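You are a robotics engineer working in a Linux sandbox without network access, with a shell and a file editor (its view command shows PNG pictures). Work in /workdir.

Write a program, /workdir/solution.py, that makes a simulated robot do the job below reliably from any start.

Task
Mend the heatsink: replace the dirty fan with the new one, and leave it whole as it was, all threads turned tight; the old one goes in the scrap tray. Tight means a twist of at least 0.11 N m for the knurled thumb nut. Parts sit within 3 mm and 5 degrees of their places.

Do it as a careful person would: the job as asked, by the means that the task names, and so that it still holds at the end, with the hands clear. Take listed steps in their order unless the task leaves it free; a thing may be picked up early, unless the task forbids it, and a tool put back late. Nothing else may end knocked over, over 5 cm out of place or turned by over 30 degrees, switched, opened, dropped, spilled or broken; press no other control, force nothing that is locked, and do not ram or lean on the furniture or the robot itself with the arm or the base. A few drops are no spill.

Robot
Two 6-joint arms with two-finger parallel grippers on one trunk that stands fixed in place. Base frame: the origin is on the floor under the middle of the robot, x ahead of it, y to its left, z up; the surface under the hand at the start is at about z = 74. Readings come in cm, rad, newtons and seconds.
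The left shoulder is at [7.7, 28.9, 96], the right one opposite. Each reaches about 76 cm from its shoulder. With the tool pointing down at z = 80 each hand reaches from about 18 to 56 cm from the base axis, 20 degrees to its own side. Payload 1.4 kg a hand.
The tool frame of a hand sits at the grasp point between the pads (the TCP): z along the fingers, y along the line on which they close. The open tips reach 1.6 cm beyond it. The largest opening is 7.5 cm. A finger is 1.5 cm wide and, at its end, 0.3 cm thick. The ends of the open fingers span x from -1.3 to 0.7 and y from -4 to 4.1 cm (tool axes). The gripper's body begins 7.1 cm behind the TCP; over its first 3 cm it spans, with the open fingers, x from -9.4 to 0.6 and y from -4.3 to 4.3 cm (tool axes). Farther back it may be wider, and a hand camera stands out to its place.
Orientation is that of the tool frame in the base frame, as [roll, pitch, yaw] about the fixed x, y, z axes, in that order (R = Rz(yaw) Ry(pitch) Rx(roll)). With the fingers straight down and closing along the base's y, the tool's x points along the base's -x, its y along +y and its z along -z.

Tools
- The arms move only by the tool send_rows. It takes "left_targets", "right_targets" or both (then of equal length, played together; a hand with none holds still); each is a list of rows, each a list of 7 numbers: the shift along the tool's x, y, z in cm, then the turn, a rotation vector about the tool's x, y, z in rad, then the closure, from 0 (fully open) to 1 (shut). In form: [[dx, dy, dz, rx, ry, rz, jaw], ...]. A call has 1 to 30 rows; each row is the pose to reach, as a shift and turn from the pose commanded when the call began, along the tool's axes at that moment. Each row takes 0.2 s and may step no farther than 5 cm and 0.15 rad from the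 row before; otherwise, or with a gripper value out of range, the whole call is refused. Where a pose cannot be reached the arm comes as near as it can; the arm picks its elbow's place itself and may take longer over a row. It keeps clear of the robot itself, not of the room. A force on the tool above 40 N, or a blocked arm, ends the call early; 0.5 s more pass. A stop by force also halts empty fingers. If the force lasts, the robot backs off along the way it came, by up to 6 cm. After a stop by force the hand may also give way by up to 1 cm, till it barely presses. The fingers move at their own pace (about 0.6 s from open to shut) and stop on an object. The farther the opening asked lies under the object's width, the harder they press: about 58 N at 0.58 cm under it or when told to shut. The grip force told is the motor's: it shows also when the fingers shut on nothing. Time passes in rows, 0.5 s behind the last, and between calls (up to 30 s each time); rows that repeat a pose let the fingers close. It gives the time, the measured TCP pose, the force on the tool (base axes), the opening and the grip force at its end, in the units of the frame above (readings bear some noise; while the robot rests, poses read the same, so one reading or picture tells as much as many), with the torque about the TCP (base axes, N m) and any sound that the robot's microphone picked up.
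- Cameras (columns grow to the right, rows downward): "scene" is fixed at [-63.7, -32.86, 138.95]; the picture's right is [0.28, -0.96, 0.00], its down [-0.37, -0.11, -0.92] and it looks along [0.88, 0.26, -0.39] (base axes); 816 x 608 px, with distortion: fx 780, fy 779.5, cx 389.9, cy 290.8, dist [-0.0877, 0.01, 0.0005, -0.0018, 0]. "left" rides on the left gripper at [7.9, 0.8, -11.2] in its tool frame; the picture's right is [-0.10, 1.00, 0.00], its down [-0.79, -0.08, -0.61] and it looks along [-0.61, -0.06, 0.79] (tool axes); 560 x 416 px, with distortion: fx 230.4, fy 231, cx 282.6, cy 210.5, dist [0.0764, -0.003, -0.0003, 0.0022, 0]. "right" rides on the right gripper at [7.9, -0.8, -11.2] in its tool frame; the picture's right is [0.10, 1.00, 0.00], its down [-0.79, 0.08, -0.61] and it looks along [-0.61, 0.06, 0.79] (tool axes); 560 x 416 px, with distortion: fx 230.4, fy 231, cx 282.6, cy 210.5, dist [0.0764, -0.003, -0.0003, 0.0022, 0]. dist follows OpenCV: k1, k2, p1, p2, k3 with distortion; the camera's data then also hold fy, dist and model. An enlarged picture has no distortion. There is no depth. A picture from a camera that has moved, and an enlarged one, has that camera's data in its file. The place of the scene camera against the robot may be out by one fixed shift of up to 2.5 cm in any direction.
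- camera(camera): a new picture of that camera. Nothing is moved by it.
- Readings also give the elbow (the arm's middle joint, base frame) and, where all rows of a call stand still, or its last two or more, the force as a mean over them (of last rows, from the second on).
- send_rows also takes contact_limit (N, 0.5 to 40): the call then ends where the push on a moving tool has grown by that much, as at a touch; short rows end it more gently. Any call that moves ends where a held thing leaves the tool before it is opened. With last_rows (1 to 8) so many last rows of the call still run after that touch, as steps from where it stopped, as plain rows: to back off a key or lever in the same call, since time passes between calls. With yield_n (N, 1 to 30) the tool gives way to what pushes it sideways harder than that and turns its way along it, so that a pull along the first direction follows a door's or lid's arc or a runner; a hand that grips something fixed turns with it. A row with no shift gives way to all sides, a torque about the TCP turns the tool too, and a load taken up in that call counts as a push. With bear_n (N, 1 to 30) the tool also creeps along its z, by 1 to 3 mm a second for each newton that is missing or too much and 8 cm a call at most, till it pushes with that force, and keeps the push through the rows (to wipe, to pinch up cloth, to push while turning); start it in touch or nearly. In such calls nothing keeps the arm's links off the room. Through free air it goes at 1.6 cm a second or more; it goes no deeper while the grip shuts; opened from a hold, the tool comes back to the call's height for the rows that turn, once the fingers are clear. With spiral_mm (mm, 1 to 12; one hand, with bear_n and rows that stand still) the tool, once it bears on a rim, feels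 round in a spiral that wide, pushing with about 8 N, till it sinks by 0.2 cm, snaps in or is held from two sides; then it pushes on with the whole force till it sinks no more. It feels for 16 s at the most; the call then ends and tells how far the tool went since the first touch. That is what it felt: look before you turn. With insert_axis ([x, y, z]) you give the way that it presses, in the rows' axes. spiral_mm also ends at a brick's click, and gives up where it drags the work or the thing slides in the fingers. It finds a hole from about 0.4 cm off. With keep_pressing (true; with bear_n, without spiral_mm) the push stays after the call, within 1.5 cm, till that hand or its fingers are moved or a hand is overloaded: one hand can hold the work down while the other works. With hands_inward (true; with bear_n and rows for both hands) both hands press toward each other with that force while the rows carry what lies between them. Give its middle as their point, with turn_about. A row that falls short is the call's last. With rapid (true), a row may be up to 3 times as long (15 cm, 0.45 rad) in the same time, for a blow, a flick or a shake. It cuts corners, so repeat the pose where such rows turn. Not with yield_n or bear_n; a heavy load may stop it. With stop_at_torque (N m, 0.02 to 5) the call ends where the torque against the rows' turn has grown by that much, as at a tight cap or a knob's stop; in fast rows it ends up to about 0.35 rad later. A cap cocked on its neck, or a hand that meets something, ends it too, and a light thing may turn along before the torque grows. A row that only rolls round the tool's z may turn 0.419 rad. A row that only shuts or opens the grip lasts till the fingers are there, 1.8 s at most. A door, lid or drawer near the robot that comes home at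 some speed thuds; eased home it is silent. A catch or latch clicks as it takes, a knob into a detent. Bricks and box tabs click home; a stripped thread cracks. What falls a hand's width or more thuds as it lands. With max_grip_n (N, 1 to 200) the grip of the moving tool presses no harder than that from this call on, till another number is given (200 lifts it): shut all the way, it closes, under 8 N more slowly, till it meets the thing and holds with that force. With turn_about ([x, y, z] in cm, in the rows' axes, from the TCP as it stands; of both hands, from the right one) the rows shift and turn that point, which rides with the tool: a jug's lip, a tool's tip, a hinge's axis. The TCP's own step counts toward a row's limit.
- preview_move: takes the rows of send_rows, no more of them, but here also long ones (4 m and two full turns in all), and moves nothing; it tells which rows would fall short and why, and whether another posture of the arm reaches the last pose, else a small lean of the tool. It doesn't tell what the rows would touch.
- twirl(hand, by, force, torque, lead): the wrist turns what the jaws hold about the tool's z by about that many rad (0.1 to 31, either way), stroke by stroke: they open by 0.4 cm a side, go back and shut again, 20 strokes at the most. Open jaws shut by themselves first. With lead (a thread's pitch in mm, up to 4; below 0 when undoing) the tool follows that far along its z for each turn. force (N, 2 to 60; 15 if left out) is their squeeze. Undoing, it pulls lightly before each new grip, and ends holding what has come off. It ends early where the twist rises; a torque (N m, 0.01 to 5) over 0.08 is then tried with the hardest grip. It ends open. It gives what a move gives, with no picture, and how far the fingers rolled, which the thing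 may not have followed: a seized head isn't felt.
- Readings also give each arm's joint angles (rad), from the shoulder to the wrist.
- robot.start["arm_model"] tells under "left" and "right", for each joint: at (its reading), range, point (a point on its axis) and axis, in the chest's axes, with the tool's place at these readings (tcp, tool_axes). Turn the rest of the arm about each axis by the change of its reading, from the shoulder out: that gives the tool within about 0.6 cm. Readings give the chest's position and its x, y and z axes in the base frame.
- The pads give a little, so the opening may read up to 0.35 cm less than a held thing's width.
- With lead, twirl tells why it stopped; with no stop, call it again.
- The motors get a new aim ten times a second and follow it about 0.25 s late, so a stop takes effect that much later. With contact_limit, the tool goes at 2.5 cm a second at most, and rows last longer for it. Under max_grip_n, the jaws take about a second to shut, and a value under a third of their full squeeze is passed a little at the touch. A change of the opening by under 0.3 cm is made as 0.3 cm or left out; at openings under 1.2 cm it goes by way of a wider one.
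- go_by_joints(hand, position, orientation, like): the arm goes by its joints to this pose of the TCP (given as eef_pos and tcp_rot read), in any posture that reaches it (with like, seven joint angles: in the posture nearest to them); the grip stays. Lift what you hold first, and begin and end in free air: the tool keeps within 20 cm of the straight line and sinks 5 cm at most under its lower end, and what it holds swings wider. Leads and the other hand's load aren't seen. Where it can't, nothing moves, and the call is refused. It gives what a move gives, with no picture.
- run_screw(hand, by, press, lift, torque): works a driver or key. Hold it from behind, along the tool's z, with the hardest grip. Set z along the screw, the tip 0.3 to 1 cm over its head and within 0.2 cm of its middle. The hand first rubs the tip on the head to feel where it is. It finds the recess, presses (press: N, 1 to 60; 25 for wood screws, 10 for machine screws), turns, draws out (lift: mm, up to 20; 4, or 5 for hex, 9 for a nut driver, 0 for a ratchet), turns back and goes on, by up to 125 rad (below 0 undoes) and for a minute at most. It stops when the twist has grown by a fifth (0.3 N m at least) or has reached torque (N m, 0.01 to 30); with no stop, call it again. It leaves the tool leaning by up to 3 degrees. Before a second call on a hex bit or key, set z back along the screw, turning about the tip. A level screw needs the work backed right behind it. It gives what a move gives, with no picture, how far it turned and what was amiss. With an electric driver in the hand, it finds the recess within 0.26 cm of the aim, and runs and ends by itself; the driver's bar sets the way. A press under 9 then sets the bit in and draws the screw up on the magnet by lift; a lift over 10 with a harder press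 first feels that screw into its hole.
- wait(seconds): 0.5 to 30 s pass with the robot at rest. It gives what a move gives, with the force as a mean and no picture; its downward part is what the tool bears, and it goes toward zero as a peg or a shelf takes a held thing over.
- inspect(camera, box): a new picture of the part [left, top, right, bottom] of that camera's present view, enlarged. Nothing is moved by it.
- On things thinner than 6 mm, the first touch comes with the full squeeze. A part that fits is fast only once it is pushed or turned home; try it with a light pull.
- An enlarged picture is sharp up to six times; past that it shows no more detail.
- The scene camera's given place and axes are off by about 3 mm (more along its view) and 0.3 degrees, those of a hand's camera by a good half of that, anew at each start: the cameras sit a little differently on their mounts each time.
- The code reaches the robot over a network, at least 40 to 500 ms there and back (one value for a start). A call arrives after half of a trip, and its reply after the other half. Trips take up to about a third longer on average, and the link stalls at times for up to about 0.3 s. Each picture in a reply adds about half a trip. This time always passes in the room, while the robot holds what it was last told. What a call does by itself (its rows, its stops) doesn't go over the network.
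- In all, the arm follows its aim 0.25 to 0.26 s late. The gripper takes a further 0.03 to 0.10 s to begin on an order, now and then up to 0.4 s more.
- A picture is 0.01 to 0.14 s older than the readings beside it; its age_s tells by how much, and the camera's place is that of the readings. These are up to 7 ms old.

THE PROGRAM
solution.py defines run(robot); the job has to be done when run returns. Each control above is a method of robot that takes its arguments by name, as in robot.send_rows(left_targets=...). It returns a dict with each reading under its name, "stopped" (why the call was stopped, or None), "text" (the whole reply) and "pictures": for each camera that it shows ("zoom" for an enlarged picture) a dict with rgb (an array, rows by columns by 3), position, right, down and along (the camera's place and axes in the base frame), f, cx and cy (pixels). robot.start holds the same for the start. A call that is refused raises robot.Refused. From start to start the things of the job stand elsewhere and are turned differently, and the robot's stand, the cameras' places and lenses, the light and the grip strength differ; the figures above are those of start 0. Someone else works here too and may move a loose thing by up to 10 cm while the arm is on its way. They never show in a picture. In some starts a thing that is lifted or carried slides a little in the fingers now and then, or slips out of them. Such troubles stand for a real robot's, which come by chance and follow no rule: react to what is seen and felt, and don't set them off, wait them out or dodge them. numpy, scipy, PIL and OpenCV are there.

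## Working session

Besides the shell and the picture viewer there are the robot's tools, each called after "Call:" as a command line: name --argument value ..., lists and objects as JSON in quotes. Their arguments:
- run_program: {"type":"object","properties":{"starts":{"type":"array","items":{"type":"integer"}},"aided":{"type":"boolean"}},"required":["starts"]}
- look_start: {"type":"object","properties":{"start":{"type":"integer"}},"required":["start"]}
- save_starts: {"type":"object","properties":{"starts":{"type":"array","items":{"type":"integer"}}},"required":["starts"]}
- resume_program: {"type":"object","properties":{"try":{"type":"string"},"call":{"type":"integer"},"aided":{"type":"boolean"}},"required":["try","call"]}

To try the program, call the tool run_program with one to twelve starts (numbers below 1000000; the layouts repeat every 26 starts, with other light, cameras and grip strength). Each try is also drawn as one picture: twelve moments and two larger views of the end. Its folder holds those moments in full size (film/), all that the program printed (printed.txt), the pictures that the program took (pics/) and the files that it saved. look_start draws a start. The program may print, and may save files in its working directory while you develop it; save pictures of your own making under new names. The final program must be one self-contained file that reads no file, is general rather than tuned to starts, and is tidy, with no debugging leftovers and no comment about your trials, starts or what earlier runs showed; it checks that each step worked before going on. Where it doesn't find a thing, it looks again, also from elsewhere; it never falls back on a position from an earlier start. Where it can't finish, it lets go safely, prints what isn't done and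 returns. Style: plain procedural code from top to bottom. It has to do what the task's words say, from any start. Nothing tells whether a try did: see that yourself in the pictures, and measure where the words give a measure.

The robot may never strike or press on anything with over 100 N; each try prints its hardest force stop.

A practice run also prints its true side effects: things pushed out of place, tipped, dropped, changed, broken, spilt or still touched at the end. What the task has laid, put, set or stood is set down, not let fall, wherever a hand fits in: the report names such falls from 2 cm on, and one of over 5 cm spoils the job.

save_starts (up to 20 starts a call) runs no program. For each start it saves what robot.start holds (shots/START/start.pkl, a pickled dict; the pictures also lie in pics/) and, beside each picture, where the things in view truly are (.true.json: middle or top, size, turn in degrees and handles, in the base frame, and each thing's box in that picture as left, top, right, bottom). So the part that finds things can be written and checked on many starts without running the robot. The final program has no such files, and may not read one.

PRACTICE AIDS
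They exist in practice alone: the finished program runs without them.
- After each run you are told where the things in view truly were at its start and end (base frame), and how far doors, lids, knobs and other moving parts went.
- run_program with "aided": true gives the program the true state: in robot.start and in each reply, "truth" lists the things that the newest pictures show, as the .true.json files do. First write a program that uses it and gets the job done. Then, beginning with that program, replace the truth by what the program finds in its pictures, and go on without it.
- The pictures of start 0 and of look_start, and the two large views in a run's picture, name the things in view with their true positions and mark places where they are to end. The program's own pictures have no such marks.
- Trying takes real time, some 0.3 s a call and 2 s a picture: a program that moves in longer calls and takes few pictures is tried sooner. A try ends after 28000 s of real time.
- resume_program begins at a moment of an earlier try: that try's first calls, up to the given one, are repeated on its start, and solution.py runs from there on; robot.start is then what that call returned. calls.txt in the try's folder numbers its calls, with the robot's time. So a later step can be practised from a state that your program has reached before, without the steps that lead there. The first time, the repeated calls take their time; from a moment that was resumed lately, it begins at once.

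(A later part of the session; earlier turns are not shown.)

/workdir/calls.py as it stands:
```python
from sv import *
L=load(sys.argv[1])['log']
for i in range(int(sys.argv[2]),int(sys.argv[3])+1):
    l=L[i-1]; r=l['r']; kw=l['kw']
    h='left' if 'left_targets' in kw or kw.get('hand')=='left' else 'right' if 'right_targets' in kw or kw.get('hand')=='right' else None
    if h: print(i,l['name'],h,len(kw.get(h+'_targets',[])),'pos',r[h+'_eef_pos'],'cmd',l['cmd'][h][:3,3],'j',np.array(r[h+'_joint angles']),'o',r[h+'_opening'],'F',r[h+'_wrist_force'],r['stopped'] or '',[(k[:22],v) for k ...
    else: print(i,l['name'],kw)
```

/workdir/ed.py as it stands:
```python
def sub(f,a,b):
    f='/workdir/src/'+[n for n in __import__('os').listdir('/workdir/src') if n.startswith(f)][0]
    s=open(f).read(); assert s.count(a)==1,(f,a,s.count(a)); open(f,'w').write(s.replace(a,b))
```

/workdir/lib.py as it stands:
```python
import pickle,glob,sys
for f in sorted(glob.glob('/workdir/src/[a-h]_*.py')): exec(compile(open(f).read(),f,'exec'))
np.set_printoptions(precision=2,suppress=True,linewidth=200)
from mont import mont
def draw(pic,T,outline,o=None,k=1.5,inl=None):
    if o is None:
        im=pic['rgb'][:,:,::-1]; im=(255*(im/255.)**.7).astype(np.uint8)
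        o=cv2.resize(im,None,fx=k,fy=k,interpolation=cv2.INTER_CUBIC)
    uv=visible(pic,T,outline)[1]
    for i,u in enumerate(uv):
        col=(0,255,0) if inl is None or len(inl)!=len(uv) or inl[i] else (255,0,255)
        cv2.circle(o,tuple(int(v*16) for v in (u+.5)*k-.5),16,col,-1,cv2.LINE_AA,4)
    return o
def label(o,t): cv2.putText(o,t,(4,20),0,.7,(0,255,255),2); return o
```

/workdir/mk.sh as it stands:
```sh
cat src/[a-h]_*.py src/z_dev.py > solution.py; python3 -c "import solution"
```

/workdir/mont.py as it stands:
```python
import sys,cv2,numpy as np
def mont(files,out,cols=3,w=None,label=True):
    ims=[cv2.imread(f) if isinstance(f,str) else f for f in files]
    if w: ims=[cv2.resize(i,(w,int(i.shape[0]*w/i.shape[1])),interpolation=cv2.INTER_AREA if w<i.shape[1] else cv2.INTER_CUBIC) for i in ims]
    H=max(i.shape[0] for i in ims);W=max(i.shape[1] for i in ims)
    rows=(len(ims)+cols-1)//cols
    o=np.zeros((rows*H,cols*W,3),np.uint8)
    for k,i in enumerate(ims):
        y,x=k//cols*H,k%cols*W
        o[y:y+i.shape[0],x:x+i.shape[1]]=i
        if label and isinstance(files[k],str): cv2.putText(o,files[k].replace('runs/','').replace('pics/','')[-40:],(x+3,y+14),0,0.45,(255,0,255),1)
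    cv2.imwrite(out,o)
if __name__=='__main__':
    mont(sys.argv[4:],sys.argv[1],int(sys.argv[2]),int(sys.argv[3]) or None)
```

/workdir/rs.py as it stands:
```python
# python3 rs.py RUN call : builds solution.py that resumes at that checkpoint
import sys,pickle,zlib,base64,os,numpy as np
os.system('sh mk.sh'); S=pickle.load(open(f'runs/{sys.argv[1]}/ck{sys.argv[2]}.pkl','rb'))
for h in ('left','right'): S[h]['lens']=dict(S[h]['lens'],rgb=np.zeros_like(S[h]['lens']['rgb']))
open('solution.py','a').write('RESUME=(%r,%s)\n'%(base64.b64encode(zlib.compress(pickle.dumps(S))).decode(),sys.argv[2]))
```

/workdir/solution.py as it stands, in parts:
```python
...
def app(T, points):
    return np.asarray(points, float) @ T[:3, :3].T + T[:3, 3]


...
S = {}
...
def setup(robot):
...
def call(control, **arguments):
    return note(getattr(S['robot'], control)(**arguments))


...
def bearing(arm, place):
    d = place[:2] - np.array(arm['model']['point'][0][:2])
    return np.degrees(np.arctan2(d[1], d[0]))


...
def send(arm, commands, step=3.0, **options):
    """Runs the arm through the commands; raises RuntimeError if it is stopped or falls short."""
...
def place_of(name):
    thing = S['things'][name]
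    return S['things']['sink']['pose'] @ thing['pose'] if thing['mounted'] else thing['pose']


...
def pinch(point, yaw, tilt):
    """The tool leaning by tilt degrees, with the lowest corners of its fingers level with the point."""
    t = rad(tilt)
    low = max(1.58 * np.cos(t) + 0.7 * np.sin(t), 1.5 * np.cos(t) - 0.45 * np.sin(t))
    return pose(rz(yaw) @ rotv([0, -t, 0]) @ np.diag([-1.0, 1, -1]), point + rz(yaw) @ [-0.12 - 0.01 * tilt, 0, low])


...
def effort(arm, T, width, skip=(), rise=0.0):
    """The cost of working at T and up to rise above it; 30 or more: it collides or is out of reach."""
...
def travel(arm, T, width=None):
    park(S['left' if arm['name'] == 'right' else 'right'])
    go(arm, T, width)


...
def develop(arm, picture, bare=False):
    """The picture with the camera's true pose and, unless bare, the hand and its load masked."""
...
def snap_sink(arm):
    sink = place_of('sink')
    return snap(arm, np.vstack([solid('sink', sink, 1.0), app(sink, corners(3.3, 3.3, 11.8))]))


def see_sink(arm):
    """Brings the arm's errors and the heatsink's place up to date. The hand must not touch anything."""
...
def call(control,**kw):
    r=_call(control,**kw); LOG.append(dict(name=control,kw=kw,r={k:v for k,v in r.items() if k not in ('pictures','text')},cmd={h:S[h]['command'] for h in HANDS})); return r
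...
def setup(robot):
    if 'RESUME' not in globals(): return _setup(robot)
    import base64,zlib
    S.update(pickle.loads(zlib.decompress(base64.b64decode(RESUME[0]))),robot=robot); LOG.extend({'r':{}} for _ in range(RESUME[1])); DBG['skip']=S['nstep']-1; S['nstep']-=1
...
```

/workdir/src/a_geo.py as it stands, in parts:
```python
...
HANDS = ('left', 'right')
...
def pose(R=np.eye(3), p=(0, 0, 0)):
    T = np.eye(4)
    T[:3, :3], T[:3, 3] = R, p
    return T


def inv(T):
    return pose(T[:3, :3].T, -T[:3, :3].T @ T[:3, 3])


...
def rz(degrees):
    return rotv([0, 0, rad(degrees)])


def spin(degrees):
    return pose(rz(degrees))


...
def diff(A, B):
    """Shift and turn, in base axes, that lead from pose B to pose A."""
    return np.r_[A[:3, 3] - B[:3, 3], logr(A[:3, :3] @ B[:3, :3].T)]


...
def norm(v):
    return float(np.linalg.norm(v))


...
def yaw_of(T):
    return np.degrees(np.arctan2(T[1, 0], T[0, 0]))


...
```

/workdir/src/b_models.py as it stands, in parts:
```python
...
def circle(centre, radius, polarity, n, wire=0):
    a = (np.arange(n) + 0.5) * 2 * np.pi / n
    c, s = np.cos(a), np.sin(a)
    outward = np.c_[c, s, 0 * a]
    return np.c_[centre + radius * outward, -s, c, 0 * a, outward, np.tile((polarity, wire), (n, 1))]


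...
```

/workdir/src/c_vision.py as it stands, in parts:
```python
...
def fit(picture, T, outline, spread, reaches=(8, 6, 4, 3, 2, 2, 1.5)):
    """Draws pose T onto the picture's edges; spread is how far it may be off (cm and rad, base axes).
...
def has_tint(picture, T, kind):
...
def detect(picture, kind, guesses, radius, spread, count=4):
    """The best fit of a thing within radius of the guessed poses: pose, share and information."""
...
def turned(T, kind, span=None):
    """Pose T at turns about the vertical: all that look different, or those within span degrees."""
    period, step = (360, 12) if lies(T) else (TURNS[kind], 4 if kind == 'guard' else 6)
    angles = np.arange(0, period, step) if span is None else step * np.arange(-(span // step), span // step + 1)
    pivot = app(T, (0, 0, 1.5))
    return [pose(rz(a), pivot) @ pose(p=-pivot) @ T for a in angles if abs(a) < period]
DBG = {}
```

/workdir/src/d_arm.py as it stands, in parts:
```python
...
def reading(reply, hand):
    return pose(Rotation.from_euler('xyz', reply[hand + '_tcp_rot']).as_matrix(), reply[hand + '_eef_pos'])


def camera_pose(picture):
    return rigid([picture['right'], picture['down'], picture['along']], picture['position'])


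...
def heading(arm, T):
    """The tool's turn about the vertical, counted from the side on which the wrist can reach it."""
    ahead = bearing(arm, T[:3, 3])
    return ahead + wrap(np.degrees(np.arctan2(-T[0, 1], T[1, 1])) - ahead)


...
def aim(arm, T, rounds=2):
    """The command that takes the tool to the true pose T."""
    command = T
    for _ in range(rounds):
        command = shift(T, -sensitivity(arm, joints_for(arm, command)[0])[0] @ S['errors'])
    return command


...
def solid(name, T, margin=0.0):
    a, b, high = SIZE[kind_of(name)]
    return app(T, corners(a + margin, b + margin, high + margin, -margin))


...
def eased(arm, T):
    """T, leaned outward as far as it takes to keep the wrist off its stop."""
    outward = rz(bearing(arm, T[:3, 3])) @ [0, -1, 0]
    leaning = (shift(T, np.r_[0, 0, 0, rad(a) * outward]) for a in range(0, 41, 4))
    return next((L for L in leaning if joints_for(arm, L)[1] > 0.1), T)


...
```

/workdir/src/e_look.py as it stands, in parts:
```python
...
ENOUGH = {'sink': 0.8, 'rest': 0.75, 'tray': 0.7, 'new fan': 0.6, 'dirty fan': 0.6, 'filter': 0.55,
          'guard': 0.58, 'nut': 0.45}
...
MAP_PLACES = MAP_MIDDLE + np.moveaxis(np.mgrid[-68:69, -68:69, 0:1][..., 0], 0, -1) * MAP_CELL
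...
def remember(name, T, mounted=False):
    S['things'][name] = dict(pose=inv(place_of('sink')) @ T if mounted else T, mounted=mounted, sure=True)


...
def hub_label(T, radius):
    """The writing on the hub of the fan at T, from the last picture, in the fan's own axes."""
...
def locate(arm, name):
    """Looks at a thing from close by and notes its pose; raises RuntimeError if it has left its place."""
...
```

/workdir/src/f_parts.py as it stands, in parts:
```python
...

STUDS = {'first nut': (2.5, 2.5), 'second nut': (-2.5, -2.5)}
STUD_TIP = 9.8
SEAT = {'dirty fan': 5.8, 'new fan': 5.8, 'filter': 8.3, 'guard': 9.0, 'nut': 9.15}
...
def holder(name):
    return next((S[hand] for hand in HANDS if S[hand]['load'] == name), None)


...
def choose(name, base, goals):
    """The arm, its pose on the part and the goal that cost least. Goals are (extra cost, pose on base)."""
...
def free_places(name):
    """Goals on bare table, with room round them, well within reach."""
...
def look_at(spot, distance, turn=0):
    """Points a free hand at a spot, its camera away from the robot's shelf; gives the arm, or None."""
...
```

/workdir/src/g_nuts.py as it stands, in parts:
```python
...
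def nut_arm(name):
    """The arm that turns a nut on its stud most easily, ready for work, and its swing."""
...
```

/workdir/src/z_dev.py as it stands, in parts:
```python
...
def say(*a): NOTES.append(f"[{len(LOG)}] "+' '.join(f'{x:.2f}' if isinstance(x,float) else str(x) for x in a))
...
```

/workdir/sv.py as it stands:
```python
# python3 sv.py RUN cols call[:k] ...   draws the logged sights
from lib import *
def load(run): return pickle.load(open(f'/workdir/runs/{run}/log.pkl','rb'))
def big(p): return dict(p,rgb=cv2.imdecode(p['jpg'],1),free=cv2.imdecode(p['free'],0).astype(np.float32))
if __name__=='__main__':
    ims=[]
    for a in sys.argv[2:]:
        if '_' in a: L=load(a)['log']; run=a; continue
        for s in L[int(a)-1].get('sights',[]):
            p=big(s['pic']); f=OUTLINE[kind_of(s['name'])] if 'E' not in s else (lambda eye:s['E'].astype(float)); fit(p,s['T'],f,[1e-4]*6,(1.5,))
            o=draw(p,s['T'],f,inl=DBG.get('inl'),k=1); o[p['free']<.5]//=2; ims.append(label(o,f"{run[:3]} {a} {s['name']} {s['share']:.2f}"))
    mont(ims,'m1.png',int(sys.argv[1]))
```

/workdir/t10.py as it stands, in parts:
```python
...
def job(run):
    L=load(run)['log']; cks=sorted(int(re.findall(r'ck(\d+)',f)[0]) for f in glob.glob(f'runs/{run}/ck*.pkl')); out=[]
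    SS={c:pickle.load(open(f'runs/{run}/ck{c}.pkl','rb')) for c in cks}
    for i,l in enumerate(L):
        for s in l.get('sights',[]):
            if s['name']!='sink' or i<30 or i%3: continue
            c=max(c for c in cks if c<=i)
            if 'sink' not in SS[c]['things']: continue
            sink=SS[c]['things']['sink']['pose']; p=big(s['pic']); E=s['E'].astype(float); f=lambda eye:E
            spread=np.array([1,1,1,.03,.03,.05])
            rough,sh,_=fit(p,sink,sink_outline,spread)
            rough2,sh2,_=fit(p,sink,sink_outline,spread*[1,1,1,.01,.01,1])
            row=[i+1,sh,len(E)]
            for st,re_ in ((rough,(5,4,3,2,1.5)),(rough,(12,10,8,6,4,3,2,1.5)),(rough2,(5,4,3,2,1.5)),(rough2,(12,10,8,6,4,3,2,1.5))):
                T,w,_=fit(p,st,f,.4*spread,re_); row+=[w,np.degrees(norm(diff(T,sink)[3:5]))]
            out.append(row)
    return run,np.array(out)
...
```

```bash
cd /workdir && python3 - <<'E'
from sv import *
L=load('031_start115')['log']
for i in (304,305,306,307,308): print(i+0,L[i-1]['name'],{k:v for k,v in L[i-1]['r'].items() if 'right' not in k}, )
for run in sorted(glob.glob('runs/031*')):
    L=load(run[5:])['log']
    print(run,max(l['r'].get(h+'_finger_force',0) for l in L for h in HANDS),set(str(v) for l in L for k,v in l['r'].items() if 'sound' in k))
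L=load('032_start115')['log']; print(set(k for l in L for k in l['r']))
E
python3 calls.py 031_start115 303 336 | cut -c1-200
```

```text
304 inspect {'stopped': None, '2.11 times; it has an f, cx and cy of its own': ''}
305 send_rows {'stopped': None, 'clock': 624.4, 'left_eef_pos': [45.18, -7.42, 89.03], 'left_tcp_rot': [-3.124, 0.335, 2.386], 'left_wrist_force': [5.2, -4.7, 1.7], 'left_torque': [0.05, 0.07, 0.01], 'left_opening': 7.5, 'left_finger_force': 0.0, 'left_joint angles': [0.757, 1.131, 0.0, 0.44, 1.234, 1.553, 0.002], 'left_elbow': [24.8, 12.2, 107.21], "left joints allow a turn about the tool's z of": [2.094, -2.094], 'chest position': [0.01, -0.0, 95.98], 'chest axes': [[1.0, 0.0, 0.0], [0.0, 1.0, 0.0], [0.0, 0.0, 1.0]]}
306 inspect {'stopped': None, '2.07 times; it has an f, cx and cy of its own': ''}
307 wait {'stopped': None, 'clock': 626.0, 'left_eef_pos': [45.21, -7.44, 88.88], 'left_tcp_rot': [-3.124, 0.337, 2.386], 'left_wrist_force': [5.3, -4.9, 1.2], 'left_mean force': [4.66, -4.59, 0.82], 'left_torque': [0.03, 0.03, 0.01], 'left_opening': 7.5, 'left_finger_force': 0.0, 'left_joint angles': [0.757, 1.131, 0.0, 0.45, 1.225, 1.553, 0.002], 'left_elbow': [24.8, 12.2, 107.21], 'chest position': [0.01, -0.0, 95.98], 'chest axes': [[1.0, 0.0, 0.0], [0.0, 1.0, 0.0], [0.0, 0.0, 1.0]]}
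308 send_rows {'stopped': None, 'clock': 628.7, 'left_eef_pos': [45.54, -7.87, 90.85], 'left_tcp_rot': [-3.122, 0.43, 2.386], 'left_wrist_force': [-3.8, 2.7, -1.8], 'left_torque': [-0.02, -0.03, -0.01], 'left_opening': 7.5, 'left_finger_force': 0.0, 'left_joint angles': [0.759, 0.972, 0.0, 0.695, 1.047, 1.553, 0.002], 'left_elbow': [23.29, 13.6, 110.91], "left joints allow a turn about the tool's z of": [2.094, -2.094], 'chest position': [0.01, -0.0, 95.98], 'chest axes': [[1.0, 0.0, 0.0], [0.0, 1.0, 0.0], [0.0, 0.0, 1.0]]}
runs/031_start104 58.4 set()
runs/031_start106 54.3 set()
runs/031_start108 59.4 set()
runs/031_start115 57.7 set()
runs/031_start119 58.7 set()
runs/031_start120 55.4 set()
runs/031_start126 60.5 set()
runs/031_start201 53.7 set()
runs/031_start202 59.4 set()
runs/031_start205 60.4 set()
{'left_finger_force', 'right_wrist_force', 'right_tcp_rot', 'right_eef_pos', 'chest position', '1.53 times; it has an f, cx and cy of its own', '1.77 times; it has an f, cx and cy of its own', 'right_elbow', 'clock', 'left_joint angles', 'chest axes', 'left_opening', 'stopped', 'right_finger_force', 'left_wrist_force', "right joints allow a turn about the tool's z of", '1.55 times; it has an f, cx and cy of its own', 'right_opening', 'left_mean force', '1.57 times; it has an f, cx and cy of its own', 'left_torque', 'left_eef_pos', 'right_joint angles', 'right_torque', 'right_mean force', 'left_tcp_rot', 'left_elbow'}
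303 send_rows left 10 pos [42.68, -9.58, 88.68] cmd [47.34 -4.76 88.53] j [0.88 0.9  0.   0.92 0.92 1.89 0.61] o 7.5 F [-3.0, 3.9, 0.3]  
304 inspect {'camera': 'left', 'box': [172, 0, 397, 208]}
305 send_rows left 6 pos [45.18, -7.42, 89.03] cmd [42.5  -9.72 88.47] j [0.76 1.13 0.   0.44 1.23 1.55 0.  ] o 7.5 F [5.2, -4.7, 1.7]  
306 inspect {'camera': 'left', 'box': [160, 6, 394, 217]}
307 wait {'seconds': 0.5}
308 send_rows left 1 pos [45.54, -7.87, 90.85] cmd [45.55 -7.66 89.46] j [0.76 0.97 0.   0.69 1.05 1.55 0.  ] o 7.5 F [-3.8, 2.7, -1.8]  
309 send_rows left 3 pos [45.02, -7.17, 91.42] cmd [45.3 -7.7 90.2] j [ 0.76  1.06  0.    0.48  1.23  1.55 -0.  ] o 7.5 F [-1.0, -0.2, 1.2]  
310 inspect {'camera': 'left', 'box': [163, 0, 386, 195]}
311 send_rows left 6 pos [47.35, -4.72, 88.36] cmd [44.9  -7.07 91.27] j [ 0.63  0.92  0.    0.89  0.94  1.21 -0.61] o 7.5 F [-3.7, 1.8, -0.3]  
312 inspect {'camera': 'left', 'box': [161, 0, 387, 212]}
313 send_rows left 10 pos [42.64, -9.47, 88.62] cmd [47.34 -4.67 88.42] j [0.88 0.9  0.   0.93 0.92 1.89 0.6 ] o 7.5 F [-0.9, 2.1, -0.9]  
314 inspect {'camera': 'left', 'box': [174, 0, 397, 209]}
315 send_rows left 6 pos [45.17, -7.36, 88.41] cmd [42.62 -9.65 88.45] j [0.76 1.15 0.   0.44 1.23 1.55 0.01] o 7.5 F [6.3, -6.8, 1.0]  
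316 inspect {'camera': 'left', 'box': [159, 12, 396, 223]}
317 wait {'seconds': 0.5}
318 send_rows left 2 pos [45.48, -7.76, 90.68] cmd [45.47 -7.58 89.41] j [0.76 1.18 0.   0.29 1.31 1.56 0.  ] o 7.5 F [0.0, -0.4, -0.2]  
319 send_rows left 3 pos [45.29, -7.35, 91.87] cmd [45.48 -7.77 90.44] j [0.76 1.03 0.   0.53 1.19 1.55 0.  ] o 7.5 F [0.4, -1.1, 0.8]  
320 inspect {'camera': 'left', 'box': [157, 0, 388, 186]}
321 wait {'seconds': 0.5}
322 send_rows left 2 pos [44.88, -7.05, 91.52] cmd [44.84 -6.99 91.22] j [0.76 1.04 0.   0.52 1.22 1.55 0.  ] o 7.5 F [6.7, -6.9, 1.6]  
323 inspect {'camera': 'left', 'box': [164, 0, 386, 194]}
324 send_rows left 6 pos [47.32, -4.77, 88.57] cmd [44.84 -6.99 91.22] j [ 0.63  0.92  0.    0.9   0.94  1.21 -0.61] o 7.5 F [1.9, -1.3, 0.3]  
325 inspect {'camera': 'left', 'box': [160, 0, 387, 211]}
326 send_rows left 10 pos [42.66, -9.68, 88.66] cmd [47.36 -4.81 88.52] j [0.88 0.9  0.   0.92 0.93 1.9  0.6 ] o 7.5 F [-2.7, 2.0, -0.6]  
327 inspect {'camera': 'left', 'box': [175, 0, 399, 208]}
328 send_rows left 6 pos [45.22, -7.4, 89.07] cmd [42.6  -9.71 88.47] j [0.76 1.13 0.   0.45 1.23 1.55 0.  ] o 7.5 F [4.5, -4.4, 0.7]  
329 inspect {'camera': 'left', 'box': [157, 3, 393, 216]}
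330 wait {'seconds': 0.5}
331 send_rows left 1 pos [45.53, -7.77, 90.65] cmd [45.43 -7.62 89.41] j [0.76 0.96 0.   0.72 1.03 1.56 0.01] o 7.5 F [0.8, -0.7, 0.4]  
332 send_rows left 3 pos [45.02, -7.36, 92.04] cmd [45.15 -7.51 90.07] j [ 0.76  1.04  0.    0.5   1.21  1.55 -0.01] o 7.5 F [-0.5, 0.8, 1.2]  
333 inspect {'camera': 'left', 'box': [163, 0, 389, 187]}
334 send_rows left 6 pos [47.24, -4.73, 88.87] cmd [44.83 -7.02 91.22] j [ 0.63  0.91  0.    0.9   0.94  1.21 -0.61] o 7.5 F [-2.1, 0.7, -0.1]  
335 inspect {'camera': 'left', 'box': [161, 0, 387, 207]}
336 send_rows left 10 pos [42.76, -9.53, 88.68] cmd [47.22 -4.66 88.33] j [0.87 0.91 0.   0.91 0.93 1.89 0.6 ] o 7.5 F [3.1, -3.9, 1.5]  
```

```bash
cd /workdir && cat lib.py | head -40; python3 - <<'E'
from sv import *
for run,cs in (('031_start115',(306,316,320,329)),('031_start202',(288,))):
    L=load(run)['log']
    for c in cs:
        s=L[c-1]['sights'][0]; p=big(s['pic']); sink=s['T']; f=lambda eye:s['E'].astype(float); spread=np.array([1, 1, 1, 0.03, 0.03, 0.05])
        for wide in (0,1):
            rough, share, _ = (detect(p, 'sink', turned(sink, 'sink', 18), 4, 2 * spread) if wide else fit(p, sink, sink_outline, spread))
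            level = fit(p, pose(rz(yaw_of(rough)), rough[:3, 3]), sink_outline, spread * [1, 1, 1, 0.01, 0.01, 1])[0]
            fits = [fit(p, start, f, 0.4 * spread, (12, 10, 8, 6, 4, 3, 2, 1.5)[first:]) for start in (level, rough,sink) for first in (0, 4)]
            b=max(fits,key=lambda r:r[1])
            print(run,c,wide,'%.2f'%share,np.array([r[1] for r in fits]),diff(b[0],sink)*[10,10,10,57,57,57])
E
python3 sv.py 3 031_start115 306 316 320 329 323 031_start202 288
```

```text
import pickle,glob,sys
for f in sorted(glob.glob('/workdir/src/[a-h]_*.py')): exec(compile(open(f).read(),f,'exec'))
np.set_printoptions(precision=2,suppress=True,linewidth=200)
from mont import mont
def draw(pic,T,outline,o=None,k=1.5,inl=None):
    if o is None:
        im=pic['rgb'][:,:,::-1]; im=(255*(im/255.)**.7).astype(np.uint8)
        o=cv2.resize(im,None,fx=k,fy=k,interpolation=cv2.INTER_CUBIC)
    uv=visible(pic,T,outline)[1]
    for i,u in enumerate(uv):
        col=(0,255,0) if inl is None or len(inl)!=len(uv) or inl[i] else (255,0,255)
        cv2.circle(o,tuple(int(v*16) for v in (u+.5)*k-.5),16,col,-1,cv2.LINE_AA,4)
    return o
def label(o,t): cv2.putText(o,t,(4,20),0,.7,(0,255,255),2); return o
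031_start115 306 0 0.11 [0.2  0.09 0.35 0.08 0.3  0.06] [  8.71 -10.59 -22.2    2.04   2.13  -0.06]
031_start115 306 1 0.71 [0.47 0.46 0.92 0.46 0.3  0.06] [-15.74  14.98 -20.25   2.34   2.39  -0.04]
031_start115 316 0 0.11 [0.36 0.11 0.37 0.12 0.38 0.1 ] [  7.83  -8.96 -19.29   1.71   1.8   -0.05]
031_start115 316 1 0.73 [0.45 0.44 0.46 0.41 0.38 0.1 ] [-15.45  18.48 -10.59  -0.24  -1.68   1.52]
031_start115 320 0 0.25 [0.38 0.28 0.38 0.27 0.3  0.14] [-12.21  11.18  15.65  -2.07  -0.85  -0.06]
031_start115 320 1 0.71 [0.96 0.96 0.45 0.46 0.3  0.14] [ 10.81 -13.26  16.95  -1.73  -1.65  -0.06]
031_start115 329 0 0.10 [0.19 0.1  0.38 0.11 0.38 0.08] [  8.05  -8.22 -19.39   1.9    1.94   0.06]
031_start115 329 1 0.74 [0.42 0.43 0.9  0.47 0.38 0.08] [-12.96  13.62 -17.87   2.09   2.1    0.07]
031_start202 288 0 0.07 [0.26 0.19 0.22 0.24 0.24 0.19] [ 4.98  0.74 -2.66  0.44  1.26  1.41]
031_start202 288 1 0.74 [0.32 0.3  0.37 0.25 0.24 0.19] [-13.75  10.23 -11.64   1.3    1.77   0.47]
```

View /workdir/m1.png

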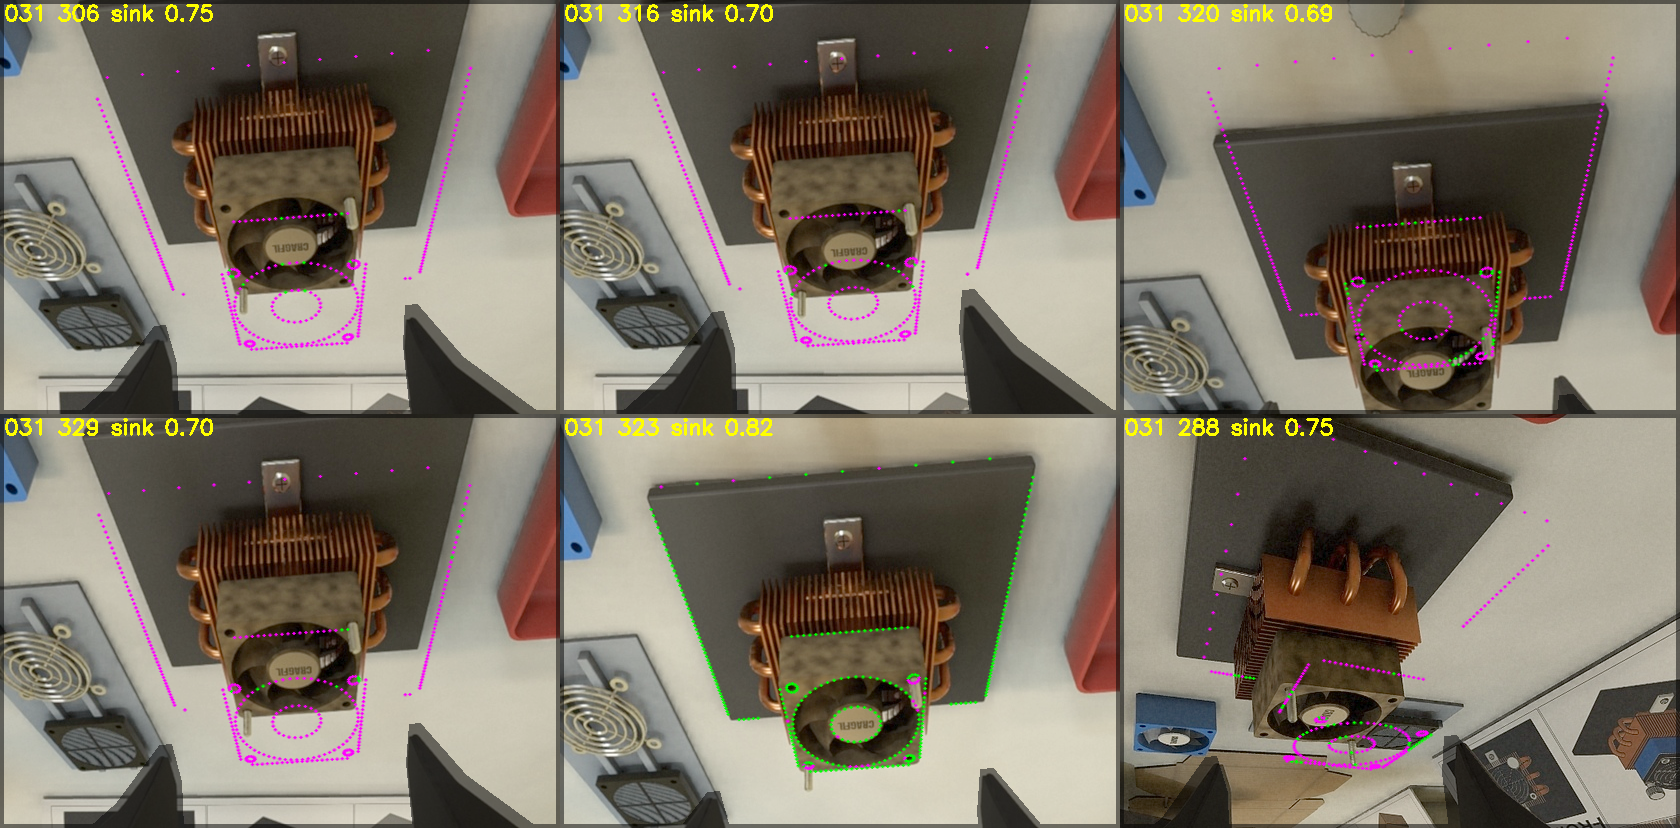

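```bash
cd /workdir && ls runs/031_start115/pics | wc -l; ls runs/031_start115/pics | sed -n '150,156p'; python3 - <<'E'
from sv import *
import json
D=load('031_start115'); L=D['log']; st=D['start']
given={h:inv(reading(st,h))@camera_pose(st['pictures'][h]) for h in HANDS}
fs=sorted(glob.glob('runs/031_start115/pics/*zoom*.json'))
ins=[i for i,l in enumerate(L) if l['name']=='inspect']
print(len(fs),len(ins))
out=[]
for f,i in zip(fs,ins):
    j=json.load(open(f)); h=L[i]['kw']['camera']
    k=i
    while h+'_tcp_rot' not in L[k]['r']: k-=1
    cam=reading(L[k]['r'],h)@given[h]
    out.append((i+1,np.array(j['position'])-cam[:3,3],j.get('age_s')))
    if 300<i<340: print(out[-1])
a=np.array([norm(o[1]) for o in out]); print(np.percentile(a,[50,90,95,99,100]),[(o[0],round(norm(o[1]),2)) for o in out if norm(o[1])>.06])
E
```

```text
430
346_zoom.png
348_zoom.json
348_zoom.png
350_zoom.json
350_zoom.png
355_zoom.json
355_zoom.png
205 205
(302, array([-0.15,  0.06,  0.09]), 0.122)
(304, array([-0.07, -0.07,  0.06]), 0.12)
(306, array([-0.01, -0.08,  0.01]), 0.105)
(310, array([-0.14,  0.  ,  0.01]), 0.098)
(312, array([-0.15,  0.05,  0.05]), 0.126)
(314, array([-0.03, -0.01,  0.05]), 0.118)
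(316, array([ 0.01, -0.04,  0.07]), 0.099)
(320, array([-0.37,  0.1 , -0.28]), 0.102)
(323, array([-0.07,  0.05, -0.03]), 0.121)
(325, array([-0.14,  0.04,  0.04]), 0.123)
(327, array([-0.06,  0.02,  0.07]), 0.101)
(329, array([-0.05, -0.1 , -0.  ]), 0.122)
(333, array([0.01, 0.08, 0.11]), 0.099)
(335, array([-0.15,  0.05,  0.07]), 0.117)
(337, array([-0.11, -0.07,  0.06]), 0.125)
(339, array([-0.12,  0.07, -0.05]), 0.103)
[0.06 0.14 0.15 0.18 0.47] [(26, 0.07), (30, 0.06), (32, 0.06), (40, 0.06), (47, 0.08), (54, 0.06), (62, 0.06), (79, 0.09), (86, 0.06), (101, 0.08), (120, 0.1), (122, 0.07), (132, 0.12), (134, 0.11), (136, 0.12), (146, 0.09), (148, 0.07), (155, 0.07), (175, 0.09), (182, 0.1), (189, 0.09), (196, 0.09), (203, 0.07), (214, 0.16), (216, 0.15), (221, 0.06), (225, 0.11), (227, 0.09), (232, 0.06), (237, 0.11), (239, 0.1), (241, 0.08), (244, 0.11), (251, 0.16), (252, 0.16), (264, 0.14), (267, 0.07), (268, 0.07), (287, 0.11), (290, 0.06), (291, 0.06), (295, 0.07), (300, 0.09), (302, 0.18), (304, 0.12), (306, 0.08), (310, 0.14), (312, 0.17), (316, 0.08), (320, 0.47), (323, 0.09), (325, 0.15), (327, 0.09), (329, 0.11), (333, 0.14), (335, 0.17), (337, 0.14), (339, 0.15), (341, 0.15), (342, 0.15), (344, 0.09), (345, 0.09), (351, 0.14), (354, 0.14), (355, 0.14), (359, 0.13), (367, 0.11), (369, 0.1), (379, 0.12), (380, 0.13), (388, 0.1), (389, 0.1), (401, 0.09), (402, 0.09), (425, 0.07), (426, 0.07), (429, 0.06), (455, 0.06), (467, 0.1), (468, 0.08), (471, 0.06), (492, 0.06), (493, 0.06), (495, 0.07), (496, 0.07), (501, 0.07), (502, 0.07), (504, 0.06), (522, 0.14), (532, 0.1), (533, 0.1), (535, 0.1), (541, 0.1), (545, 0.07), (563, 0.09), (570, 0.06), (578, 0.08), (585, 0.08), (595, 0.07), (602, 0.07), (617, 0.09), (627, 0.08), (645, 0.11), (717, 0.08), (718, 0.09), (723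, 0.14), (725, 0.2), (729, 0.09), (731, 0.07), (745, 0.07), (753, 0.06), (760, 0.1), (767, 0.1), (775, 0.1), (782, 0.09), (796, 0.1), (805, 0.09), (812, 0.1), (820, 0.11)]
```

```bash
cd /workdir && python3 rs.py 031_start115 295 && cat >> solution.py <<'E'
def probe(arm,tag):
    for k in range(4):
        raw=snap_sink(arm); p=develop(arm,raw); sink=place_of('sink'); spread=np.array([1, 1, 1, 0.03, 0.03, 0.05])
        rough=detect(p,'sink',turned(sink,'sink',18),4,2*spread)[0]
        b=max((fit(p,s,stack_outline,0.4*spread,(12,10,8,6,4,3,2,1.5)) for s in (rough,sink,pose(rz(yaw_of(rough)),rough[:3,3]))),key=lambda r:r[1])
        print(tag,k,'%.2f'%b[1],diff(b[0],sink)*[10,10,10,57,57,57],'cam',diff(camera_pose(raw),arm['read']@arm['given'])*[10,10,10,57,57,57],arm['joints'],'lag',diff(arm['read'],arm['command'])*[10,10,10,57,57,57])
        if k==1: call('wait',seconds=0.5)
        if k==2: send(arm,[arm['command']]*3)
def _run(robot):
    setup(robot); arm=S['left']
    for rep in range(2):
      for turn, distance, tilt in ((0, 14, 0), (-65, 12, 0), (65, 12, 0), (0, 12, 24)):
        point = app(place_of('sink'), (0, 0, 3))
        views = [pinch(point, bearing(arm, point) + k * turn, t) @ pose(p=(0, 0, -distance)) for k in (1, 0.5) for t in range(tilt, 41, 8)]
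        view = next((T for T in views if effort(arm, T, 7.5) < 3), None)
        travel(arm, view, 7.5)
        if tilt: probe(arm,str(rep))
        else: see_sink(arm)
E
```

```text
(no output)
```

Call:
resume_program --try "031_start115" --call 295

```text
start 115: the program ran to its end; ended at 630 s after 19 calls; force stops 0; side effects: none; picture: runs/033_start115/film.png
truly, at the start (base frame, cm): new fan middle [33.5, -15.9, 75.2], turned 44.0 degrees; dust filter middle [48.8, -12.0, 82.6], turned -135.0 degrees; wire guard middle [48.8, -12.0, 83.4], turned -135.0 degrees; knurled thumb nut middle [48.8, -8.5, 84.1], turned -135.0 degrees; knurled thumb nut middle [48.8, -15.6, 84.1], turned -135.0 degrees; dirty fan middle [48.8, -12.0, 81.0], turned -135.0 degrees; cool scrap top [60.5, 2.5, 74.4], turned -135.0 degrees; ribbed parts rest middle [44.2, -30.1, 74.6], turned -135.0 degrees; brown parts box lid flap middle [31.1, -34.6, 74.1], turned to 0.0 degrees (shut 90.0, open 0.0); copper heatsink middle [48.8, -12.0, 78.9], turned -135.0 degrees; brown parts box left lid wing middle [17.3, -33.4, 74.1], turned to 0.0 degrees (shut 90.0, open 0.0); brown parts box lid middle [24.6, -41.2, 74.1], turned to 0.0 degrees (shut 90.0, open 0.0); brown parts box right lid wing middle [32.3, -48.5, 74.1], turned to 0.0 degrees (shut 90.0, open 0.0); brown parts box back wall middle [17.7, -48.0, 74.1], turned to -0.0 degrees (shut 90.0, open 0.0); scrap tray middle [60.5, 2.5, 75.7], turned -135.0 degrees; leaflet middle [69.4, -41.2, 87.3], turned -142.0 degrees
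truly, at the end (base frame, cm): new fan middle [33.5, -15.9, 75.2], turned 44.0 degrees; dust filter middle [47.3, -32.7, 75.5], turned 135.0 degrees; wire guard middle [41.4, -27.1, 75.4], turned -135.0 degrees; knurled thumb nut middle [40.6, -4.9, 75.0], turned -173.0 degrees; knurled thumb nut middle [48.2, 2.9, 75.0], turned -166.0 degrees; dirty fan middle [48.8, -12.0, 81.0], turned -135.0 degrees; cool scrap top [60.5, 2.5, 74.4], turned -135.0 degrees; copper heatsink middle [48.8, -12.0, 78.9], turned -135.0 degrees; scrap tray middle [60.5, 2.5, 75.7], turned -135.0 degrees; brown parts box lid flap middle [31.1, -34.6, 74.1], turned to 0.0 degrees (shut 90.0, open 0.0); brown parts box lid middle [24.6, -41.2, 74.1], turned to 0.0 degrees (shut 90.0, open 0.0); ribbed parts rest middle [44.2, -30.1, 74.6], turned -135.0 degrees; brown parts box left lid wing middle [17.3, -33.4, 74.1], turned to 0.0 degrees (shut 90.0, open 0.0); brown parts box right lid wing middle [32.3, -48.5, 74.1], turned to 0.0 degrees (shut 90.0, open 0.0); brown parts box back wall middle [17.7, -48.0, 74.1], turned to -0.0 degrees (shut 90.0, open 0.0); brown parts box right back ear middle [26.0, -56.4, 74.1], turned to 0.0 degrees (shut 90.0, open 0.0)
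truly, parts that move: brown parts box lid flap turns from 90 (shut) to 0 (open) degrees: 0 at the start, 0 to 0 on the way, 0 at the end; brown parts box left lid wing turns from 90 (shut) to 0 (open) degrees: 0 at the start, 0 to 0 on the way, 0 at the end; brown parts box lid turns from 90 (shut) to 0 (open) degrees: 0 at the start, 0 to 0 on the way, 0 at the end; brown parts box right lid wing turns from 90 (shut) to 0 (open) degrees: 0 at the start, 0 to 0 on the way, 0 at the end; brown parts box back wall turns from 90 (shut) to 0 (open) degrees: -0 at the start, -0 to -0 on the way, -0 at the end; brown parts box right side turns from 90 (shut) to 0 (open) degrees: 0 at the start, 0 to 0 on the way, 0 at the end; door turns from 0 (shut) to 100 (open) degrees: 0 at the start, 0 to 0 on the way, 0 at the end; door lever turns from 0 (shut) to 40 (open) degrees: -0 at the start, -0 to -0 on the way, -0 at the end
0 0 0.91 [-7.64  6.92 -9.48  0.98  1.08 -0.04] cam [-0.85  0.32  0.02  0.08  0.11 -0.08] [0.76 1.11 0.48 1.2  1.55 0.  ] lag [-1.75  0.47 -2.43  0.47  0.22  0.26]
0 1 0.88 [-0.11 -1.28  1.26 -0.2  -0.   -0.06] cam [-1.45  0.72 -0.88  0.34  0.4  -0.09] [0.76 1.11 0.48 1.2  1.55 0.  ] lag [-1.75  0.47 -2.43  0.47  0.22  0.26]
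0 2 0.89 [-0.07 -1.17  1.26 -0.18 -0.01 -0.04] cam [-0.83 -0.08  0.63  0.08  0.12 -0.03] [0.76 1.11 0.48 1.2  1.55 0.  ] lag [-2.85  1.67 -4.73  0.75  0.51  0.21]
0 3 0.87 [-0.09 -1.23  1.21 -0.16  0.   -0.03] cam [-0.83 -0.08  0.63  0.08  0.13 -0.03] [0.76 1.11 0.48 1.2  1.55 0.  ] lag [-2.85  1.67 -4.83  0.75  0.51  0.21]
CRASH RuntimeError('the heatsink is not where it was')
```

```bash
cd /workdir && python3 - <<'E'
from ed import sub
sub('d',"send(arm, commands[1:] + [eased(arm, aim(arm, T))], 1.8)","send(arm, commands[1:] + [eased(arm, aim(arm, T))] * 3, 1.8)")
sub('e','''if any are given."""
''','''if any are given.
    An arm that is nearly stretched needs time to stop swinging."""
    if arm['joints'][2] < 0.75:
        call('wait', seconds=0.8)
''')
sub('e',"for start in ((level, rough) if plain else (sink,)) for first in (0, 4)]","for start in ((level, rough) if plain else (sink, level, rough)) for first in (0, 4)]")
# shelf / label
sub('e',"""    return seen if share >= ENOUGH[kind] and has_tint(picture, seen, kind) else None""",
"""    behind_shelf = picture['camera'][0, 3] < 18 and expected[0, 3] < 27
    return seen if share >= ENOUGH[kind] * (0.65 if behind_shelf else 1) and has_tint(picture, seen, kind) else None""")
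sub('e',"""    if name == 'new fan' and 'label' in S:
        seen = max((seen @ spin(a) for a in (0, 90, 180, 270)),
                   key=lambda T: cv2.matchTemplate(hub_label(T, 1.05), S['label'], cv2.TM_CCOEFF_NORMED).max())
""","")
sub('f',"""def mount(name):""",'''def read_hub(name):
    """Finds which way round a fan lies, by matching the writing on its hub with that of the old fan."""
    arm = look_at(place_of(name)[:3, 3], 9)
    if arm:
        seen = locate(arm, name)
        DBG['label']([cv2.matchTemplate(hub_label(seen @ spin(a), 1.05), S['label'], cv2.TM_CCOEFF_NORMED).max() for a in (0, 90, 180, 270)])
        remember(name, max((seen @ spin(a) for a in (0, 90, 180, 270)),
                           key=lambda T: cv2.matchTemplate(hub_label(T, 1.05), S['label'], cv2.TM_CCOEFF_NORMED).max()))


def mount(name):''')
sub('f',"""    goals = [(20 * (a != 0), pose(rz(a), (0, 0, SEAT[name])))""","""    if name == 'new fan' and not holder(name) and not S['things'][name]['mounted']:
        read_hub(name)
    goals = [(20 * (a != 0), pose(rz(a), (0, 0, SEAT[name])))""")
sub('z',"DBG['lift']=","DBG['label']=lambda s: say('  label',np.array(s))\nDBG['lift']=")
sub('g',"if twists[-1] > 0.2 or len","if sum(twist > 0.2 for twist in twists) > 1 or len")
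E
grep -n "barred" src/*
```

```text
src/d_arm.py:27:                       load=None, barred=[], looks=0, gauged=False, trained=False)
src/d_arm.py:168:            arm['barred'].append((batch + commands)[-1])
src/d_arm.py:249:    barred = any(norm(diff(command, B) * [1, 1, 0.3, 9, 9, 9]) < 2.2 for B in arm['barred'])
src/d_arm.py:251:    return (100 * (margin < 0.08 or grounded) + 30 * (hit > 0) + 10 * hit + 50 * barred + 10 * max(0, 0.45 - margin)
```

```bash
cd /workdir && python3 - <<'E'
from ed import sub
sub('e',"""        thing['sure'] = False
        raise RuntimeError('the %s is not where it was' % name)""","""        thing['sure'] = False
        arm['barred'] += [] if thing['mounted'] else [arm['command']]
        raise RuntimeError('the %s is not where it was' % name)""")
sub('d',"""            + abs(heading(arm, T) - bearing(arm, T[:3, 3])) / 150)""","""            + abs(heading(arm, T) - bearing(arm, T[:3, 3])) / 150 + max(0, 17 - (T @ arm['mount'])[0, 3]) / 3)""")
sub('f',"""    x, y = MAP_PLACES[..., 0], MAP_PLACES[..., 1]
    cost = 0.5 * np.maximum(0, 7 - room) + 2 * np.maximum(0, 3 - room) + 50 * (room < 1) + 0.15 * np.hypot(x - 36, y) + np.maximum(0, 27 - x)
    places = []
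    for _ in range(12):""","""    x, y = MAP_PLACES[..., 0], MAP_PLACES[..., 1]
    arms = [holder(name)] if holder(name) else [S[hand] for hand in HANDS]
    reach = np.min([np.hypot(x - a, y - b) for a, b, _ in (arm['model']['point'][0] for arm in arms)], 0)
    cost = (0.5 * np.maximum(0, 7 - room) + 2 * np.maximum(0, 3 - room) + 50 * (room < 1)
            + 0.1 * np.hypot(x - 36, y) + np.maximum(0, 27 - x) + 0.7 * np.maximum(0, reach - 44))
    places = []
    for _ in range(20):""")
E
cat > t15.py <<'E'
from sv import *
import re
ims=[]
for run in ('031_start106','031_start104','031_start126','031_start119','031_start108','031_start115','031_start201','031_start205'):
    c=sorted(int(re.findall(r'ck(\d+)',f)[0]) for f in glob.glob(f'runs/{run}/ck*.pkl'))[2]
    S.clear(); S.update(pickle.load(open(f'runs/{run}/ck{c}.pkl','rb')))
    arm=nut_arm('second nut')[0]; arm['load']='second nut'; arm['held']=inv(pinch(np.array([0,0,1.05]),0,13))
    o=cv2.resize(np.uint8(S['bare'])[::-1,::-1]*200,None,fx=3,fy=3,interpolation=0); o=cv2.cvtColor(o,cv2.COLOR_GRAY2BGR)
    P=lambda p:(int((34-p[1])*6),int((76-p[0])*6))
    for n,t in S['things'].items():
        if not t['mounted']: cv2.polylines(o,[np.int32([P(q) for q in solid(n,t['pose'])[[0,2,6,4]]])],True,(0,0,255))
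    G=free_places('second nut')
    for c_,T in G[::8]: cv2.putText(o,'%.0f'%c_,P(T[:3,3]),0,.4,(0,130,0),1)
    p=choose('second nut',None,G); cv2.circle(o,P(p[3][:3,3]),5,(255,0,0),2); label(o,'%s %s %.1f'%(run[-3:],arm['name'],p[0]))
    ims.append(o)
mont(ims,'m1.png',4)
E
python3 t15.py
```

```text
Traceback (most recent call last):
  File "/workdir/t15.py", line 7, in <module>
    arm=nut_arm('second nut')[0]; arm['load']='second nut'; arm['held']=inv(pinch(np.array([0,0,1.05]),0,13))
        ~~~~~~~^^^^^^^^^^^^^^
  File "/workdir/src/g_nuts.py", line 26, in nut_arm
    use(min(((S[hand], span) for hand in HANDS for span in SWINGS), key=lambda item: cost(*item))[0])
    ~~~^^^^^^^^^^^^^^^^^^^^^^^^^^^^^^^^^^^^^^^^^^^^^^^^^^^^^^^^^^^^^^^^^^^^^^^^^^^^^^^^^^^^^^^^^^^^^^
  File "/workdir/src/e_look.py", line 172, in use
    travel(arm, view, 7.5)
    ~~~~~~^^^^^^^^^^^^^^^^
  File "/workdir/src/d_arm.py", line 296, in travel
    park(S['left' if arm['name'] == 'right' else 'right'])
    ~~~~^^^^^^^^^^^^^^^^^^^^^^^^^^^^^^^^^^^^^^^^^^^^^^^^^^
  File "/workdir/src/d_arm.py", line 292, in park
    go(arm, home)
    ~~^^^^^^^^^^^
  File "/workdir/src/d_arm.py", line 278, in go
    send(arm, commands[:1], 1.0)
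    ~~~~^^^^^^^^^^^^^^^^^^^^^^^^
  File "/workdir/src/d_arm.py", line 159, in send
    reply = call('send_rows', **{arm['name'] + '_targets': rows}, **options)
  File "/workdir/src/d_arm.py", line 40, in call
    return note(getattr(S['robot'], control)(**arguments))
                        ~^^^^^^^^^
KeyError: 'robot'
```

View /workdir/m1.png

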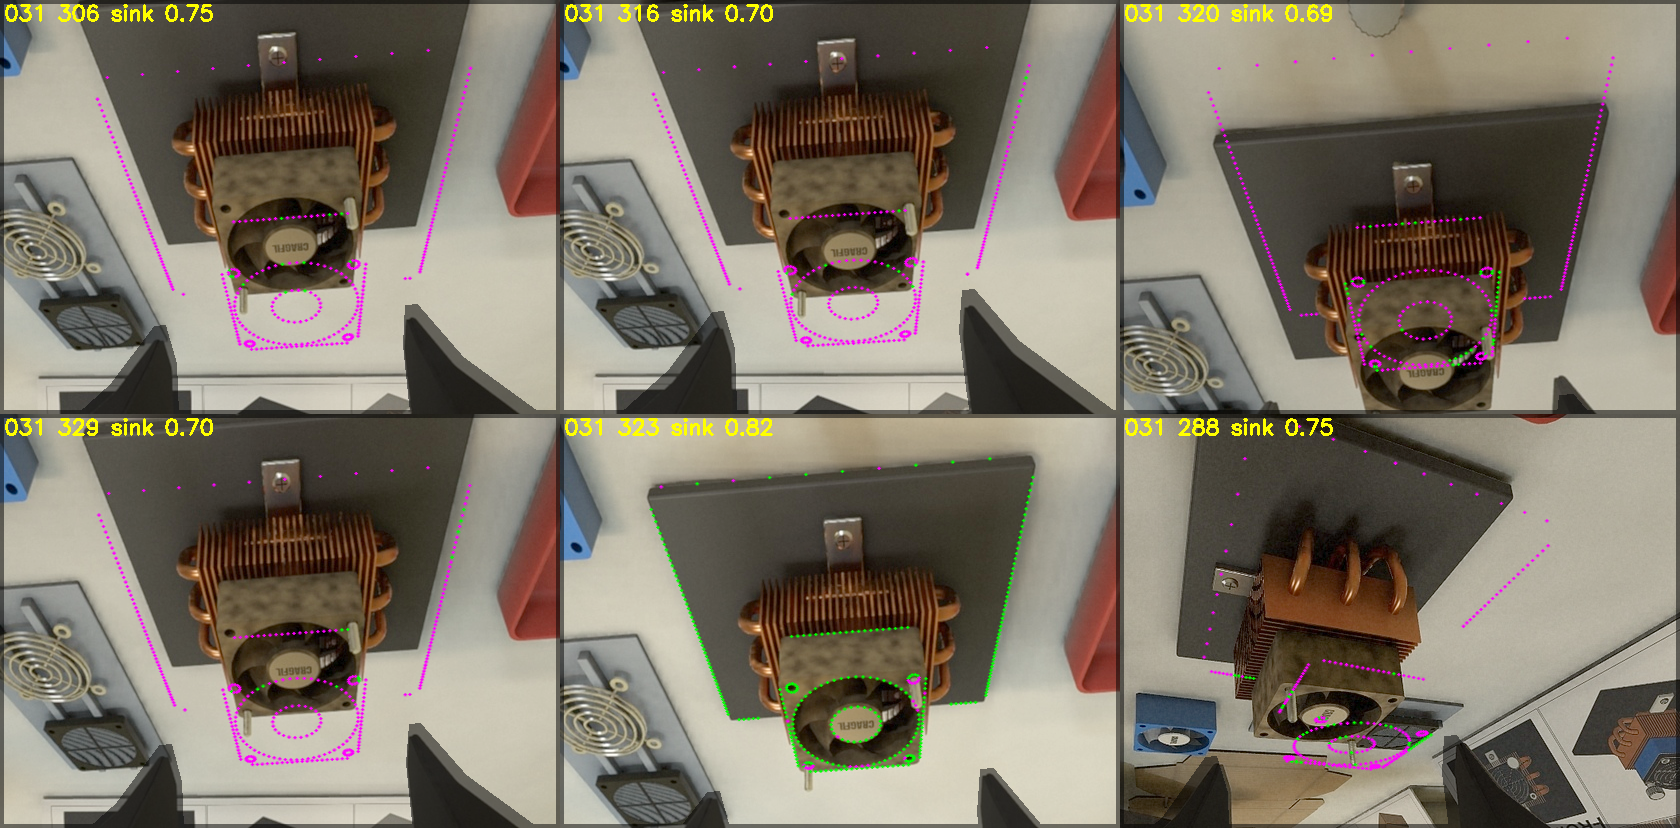

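```bash
cd /workdir && sed -i "s/    arm=nut_arm/    S['left']['trained']=S['right']['trained']=True; arm=nut_arm/" t15.py && python3 t15.py
```

```text
(no output)
```

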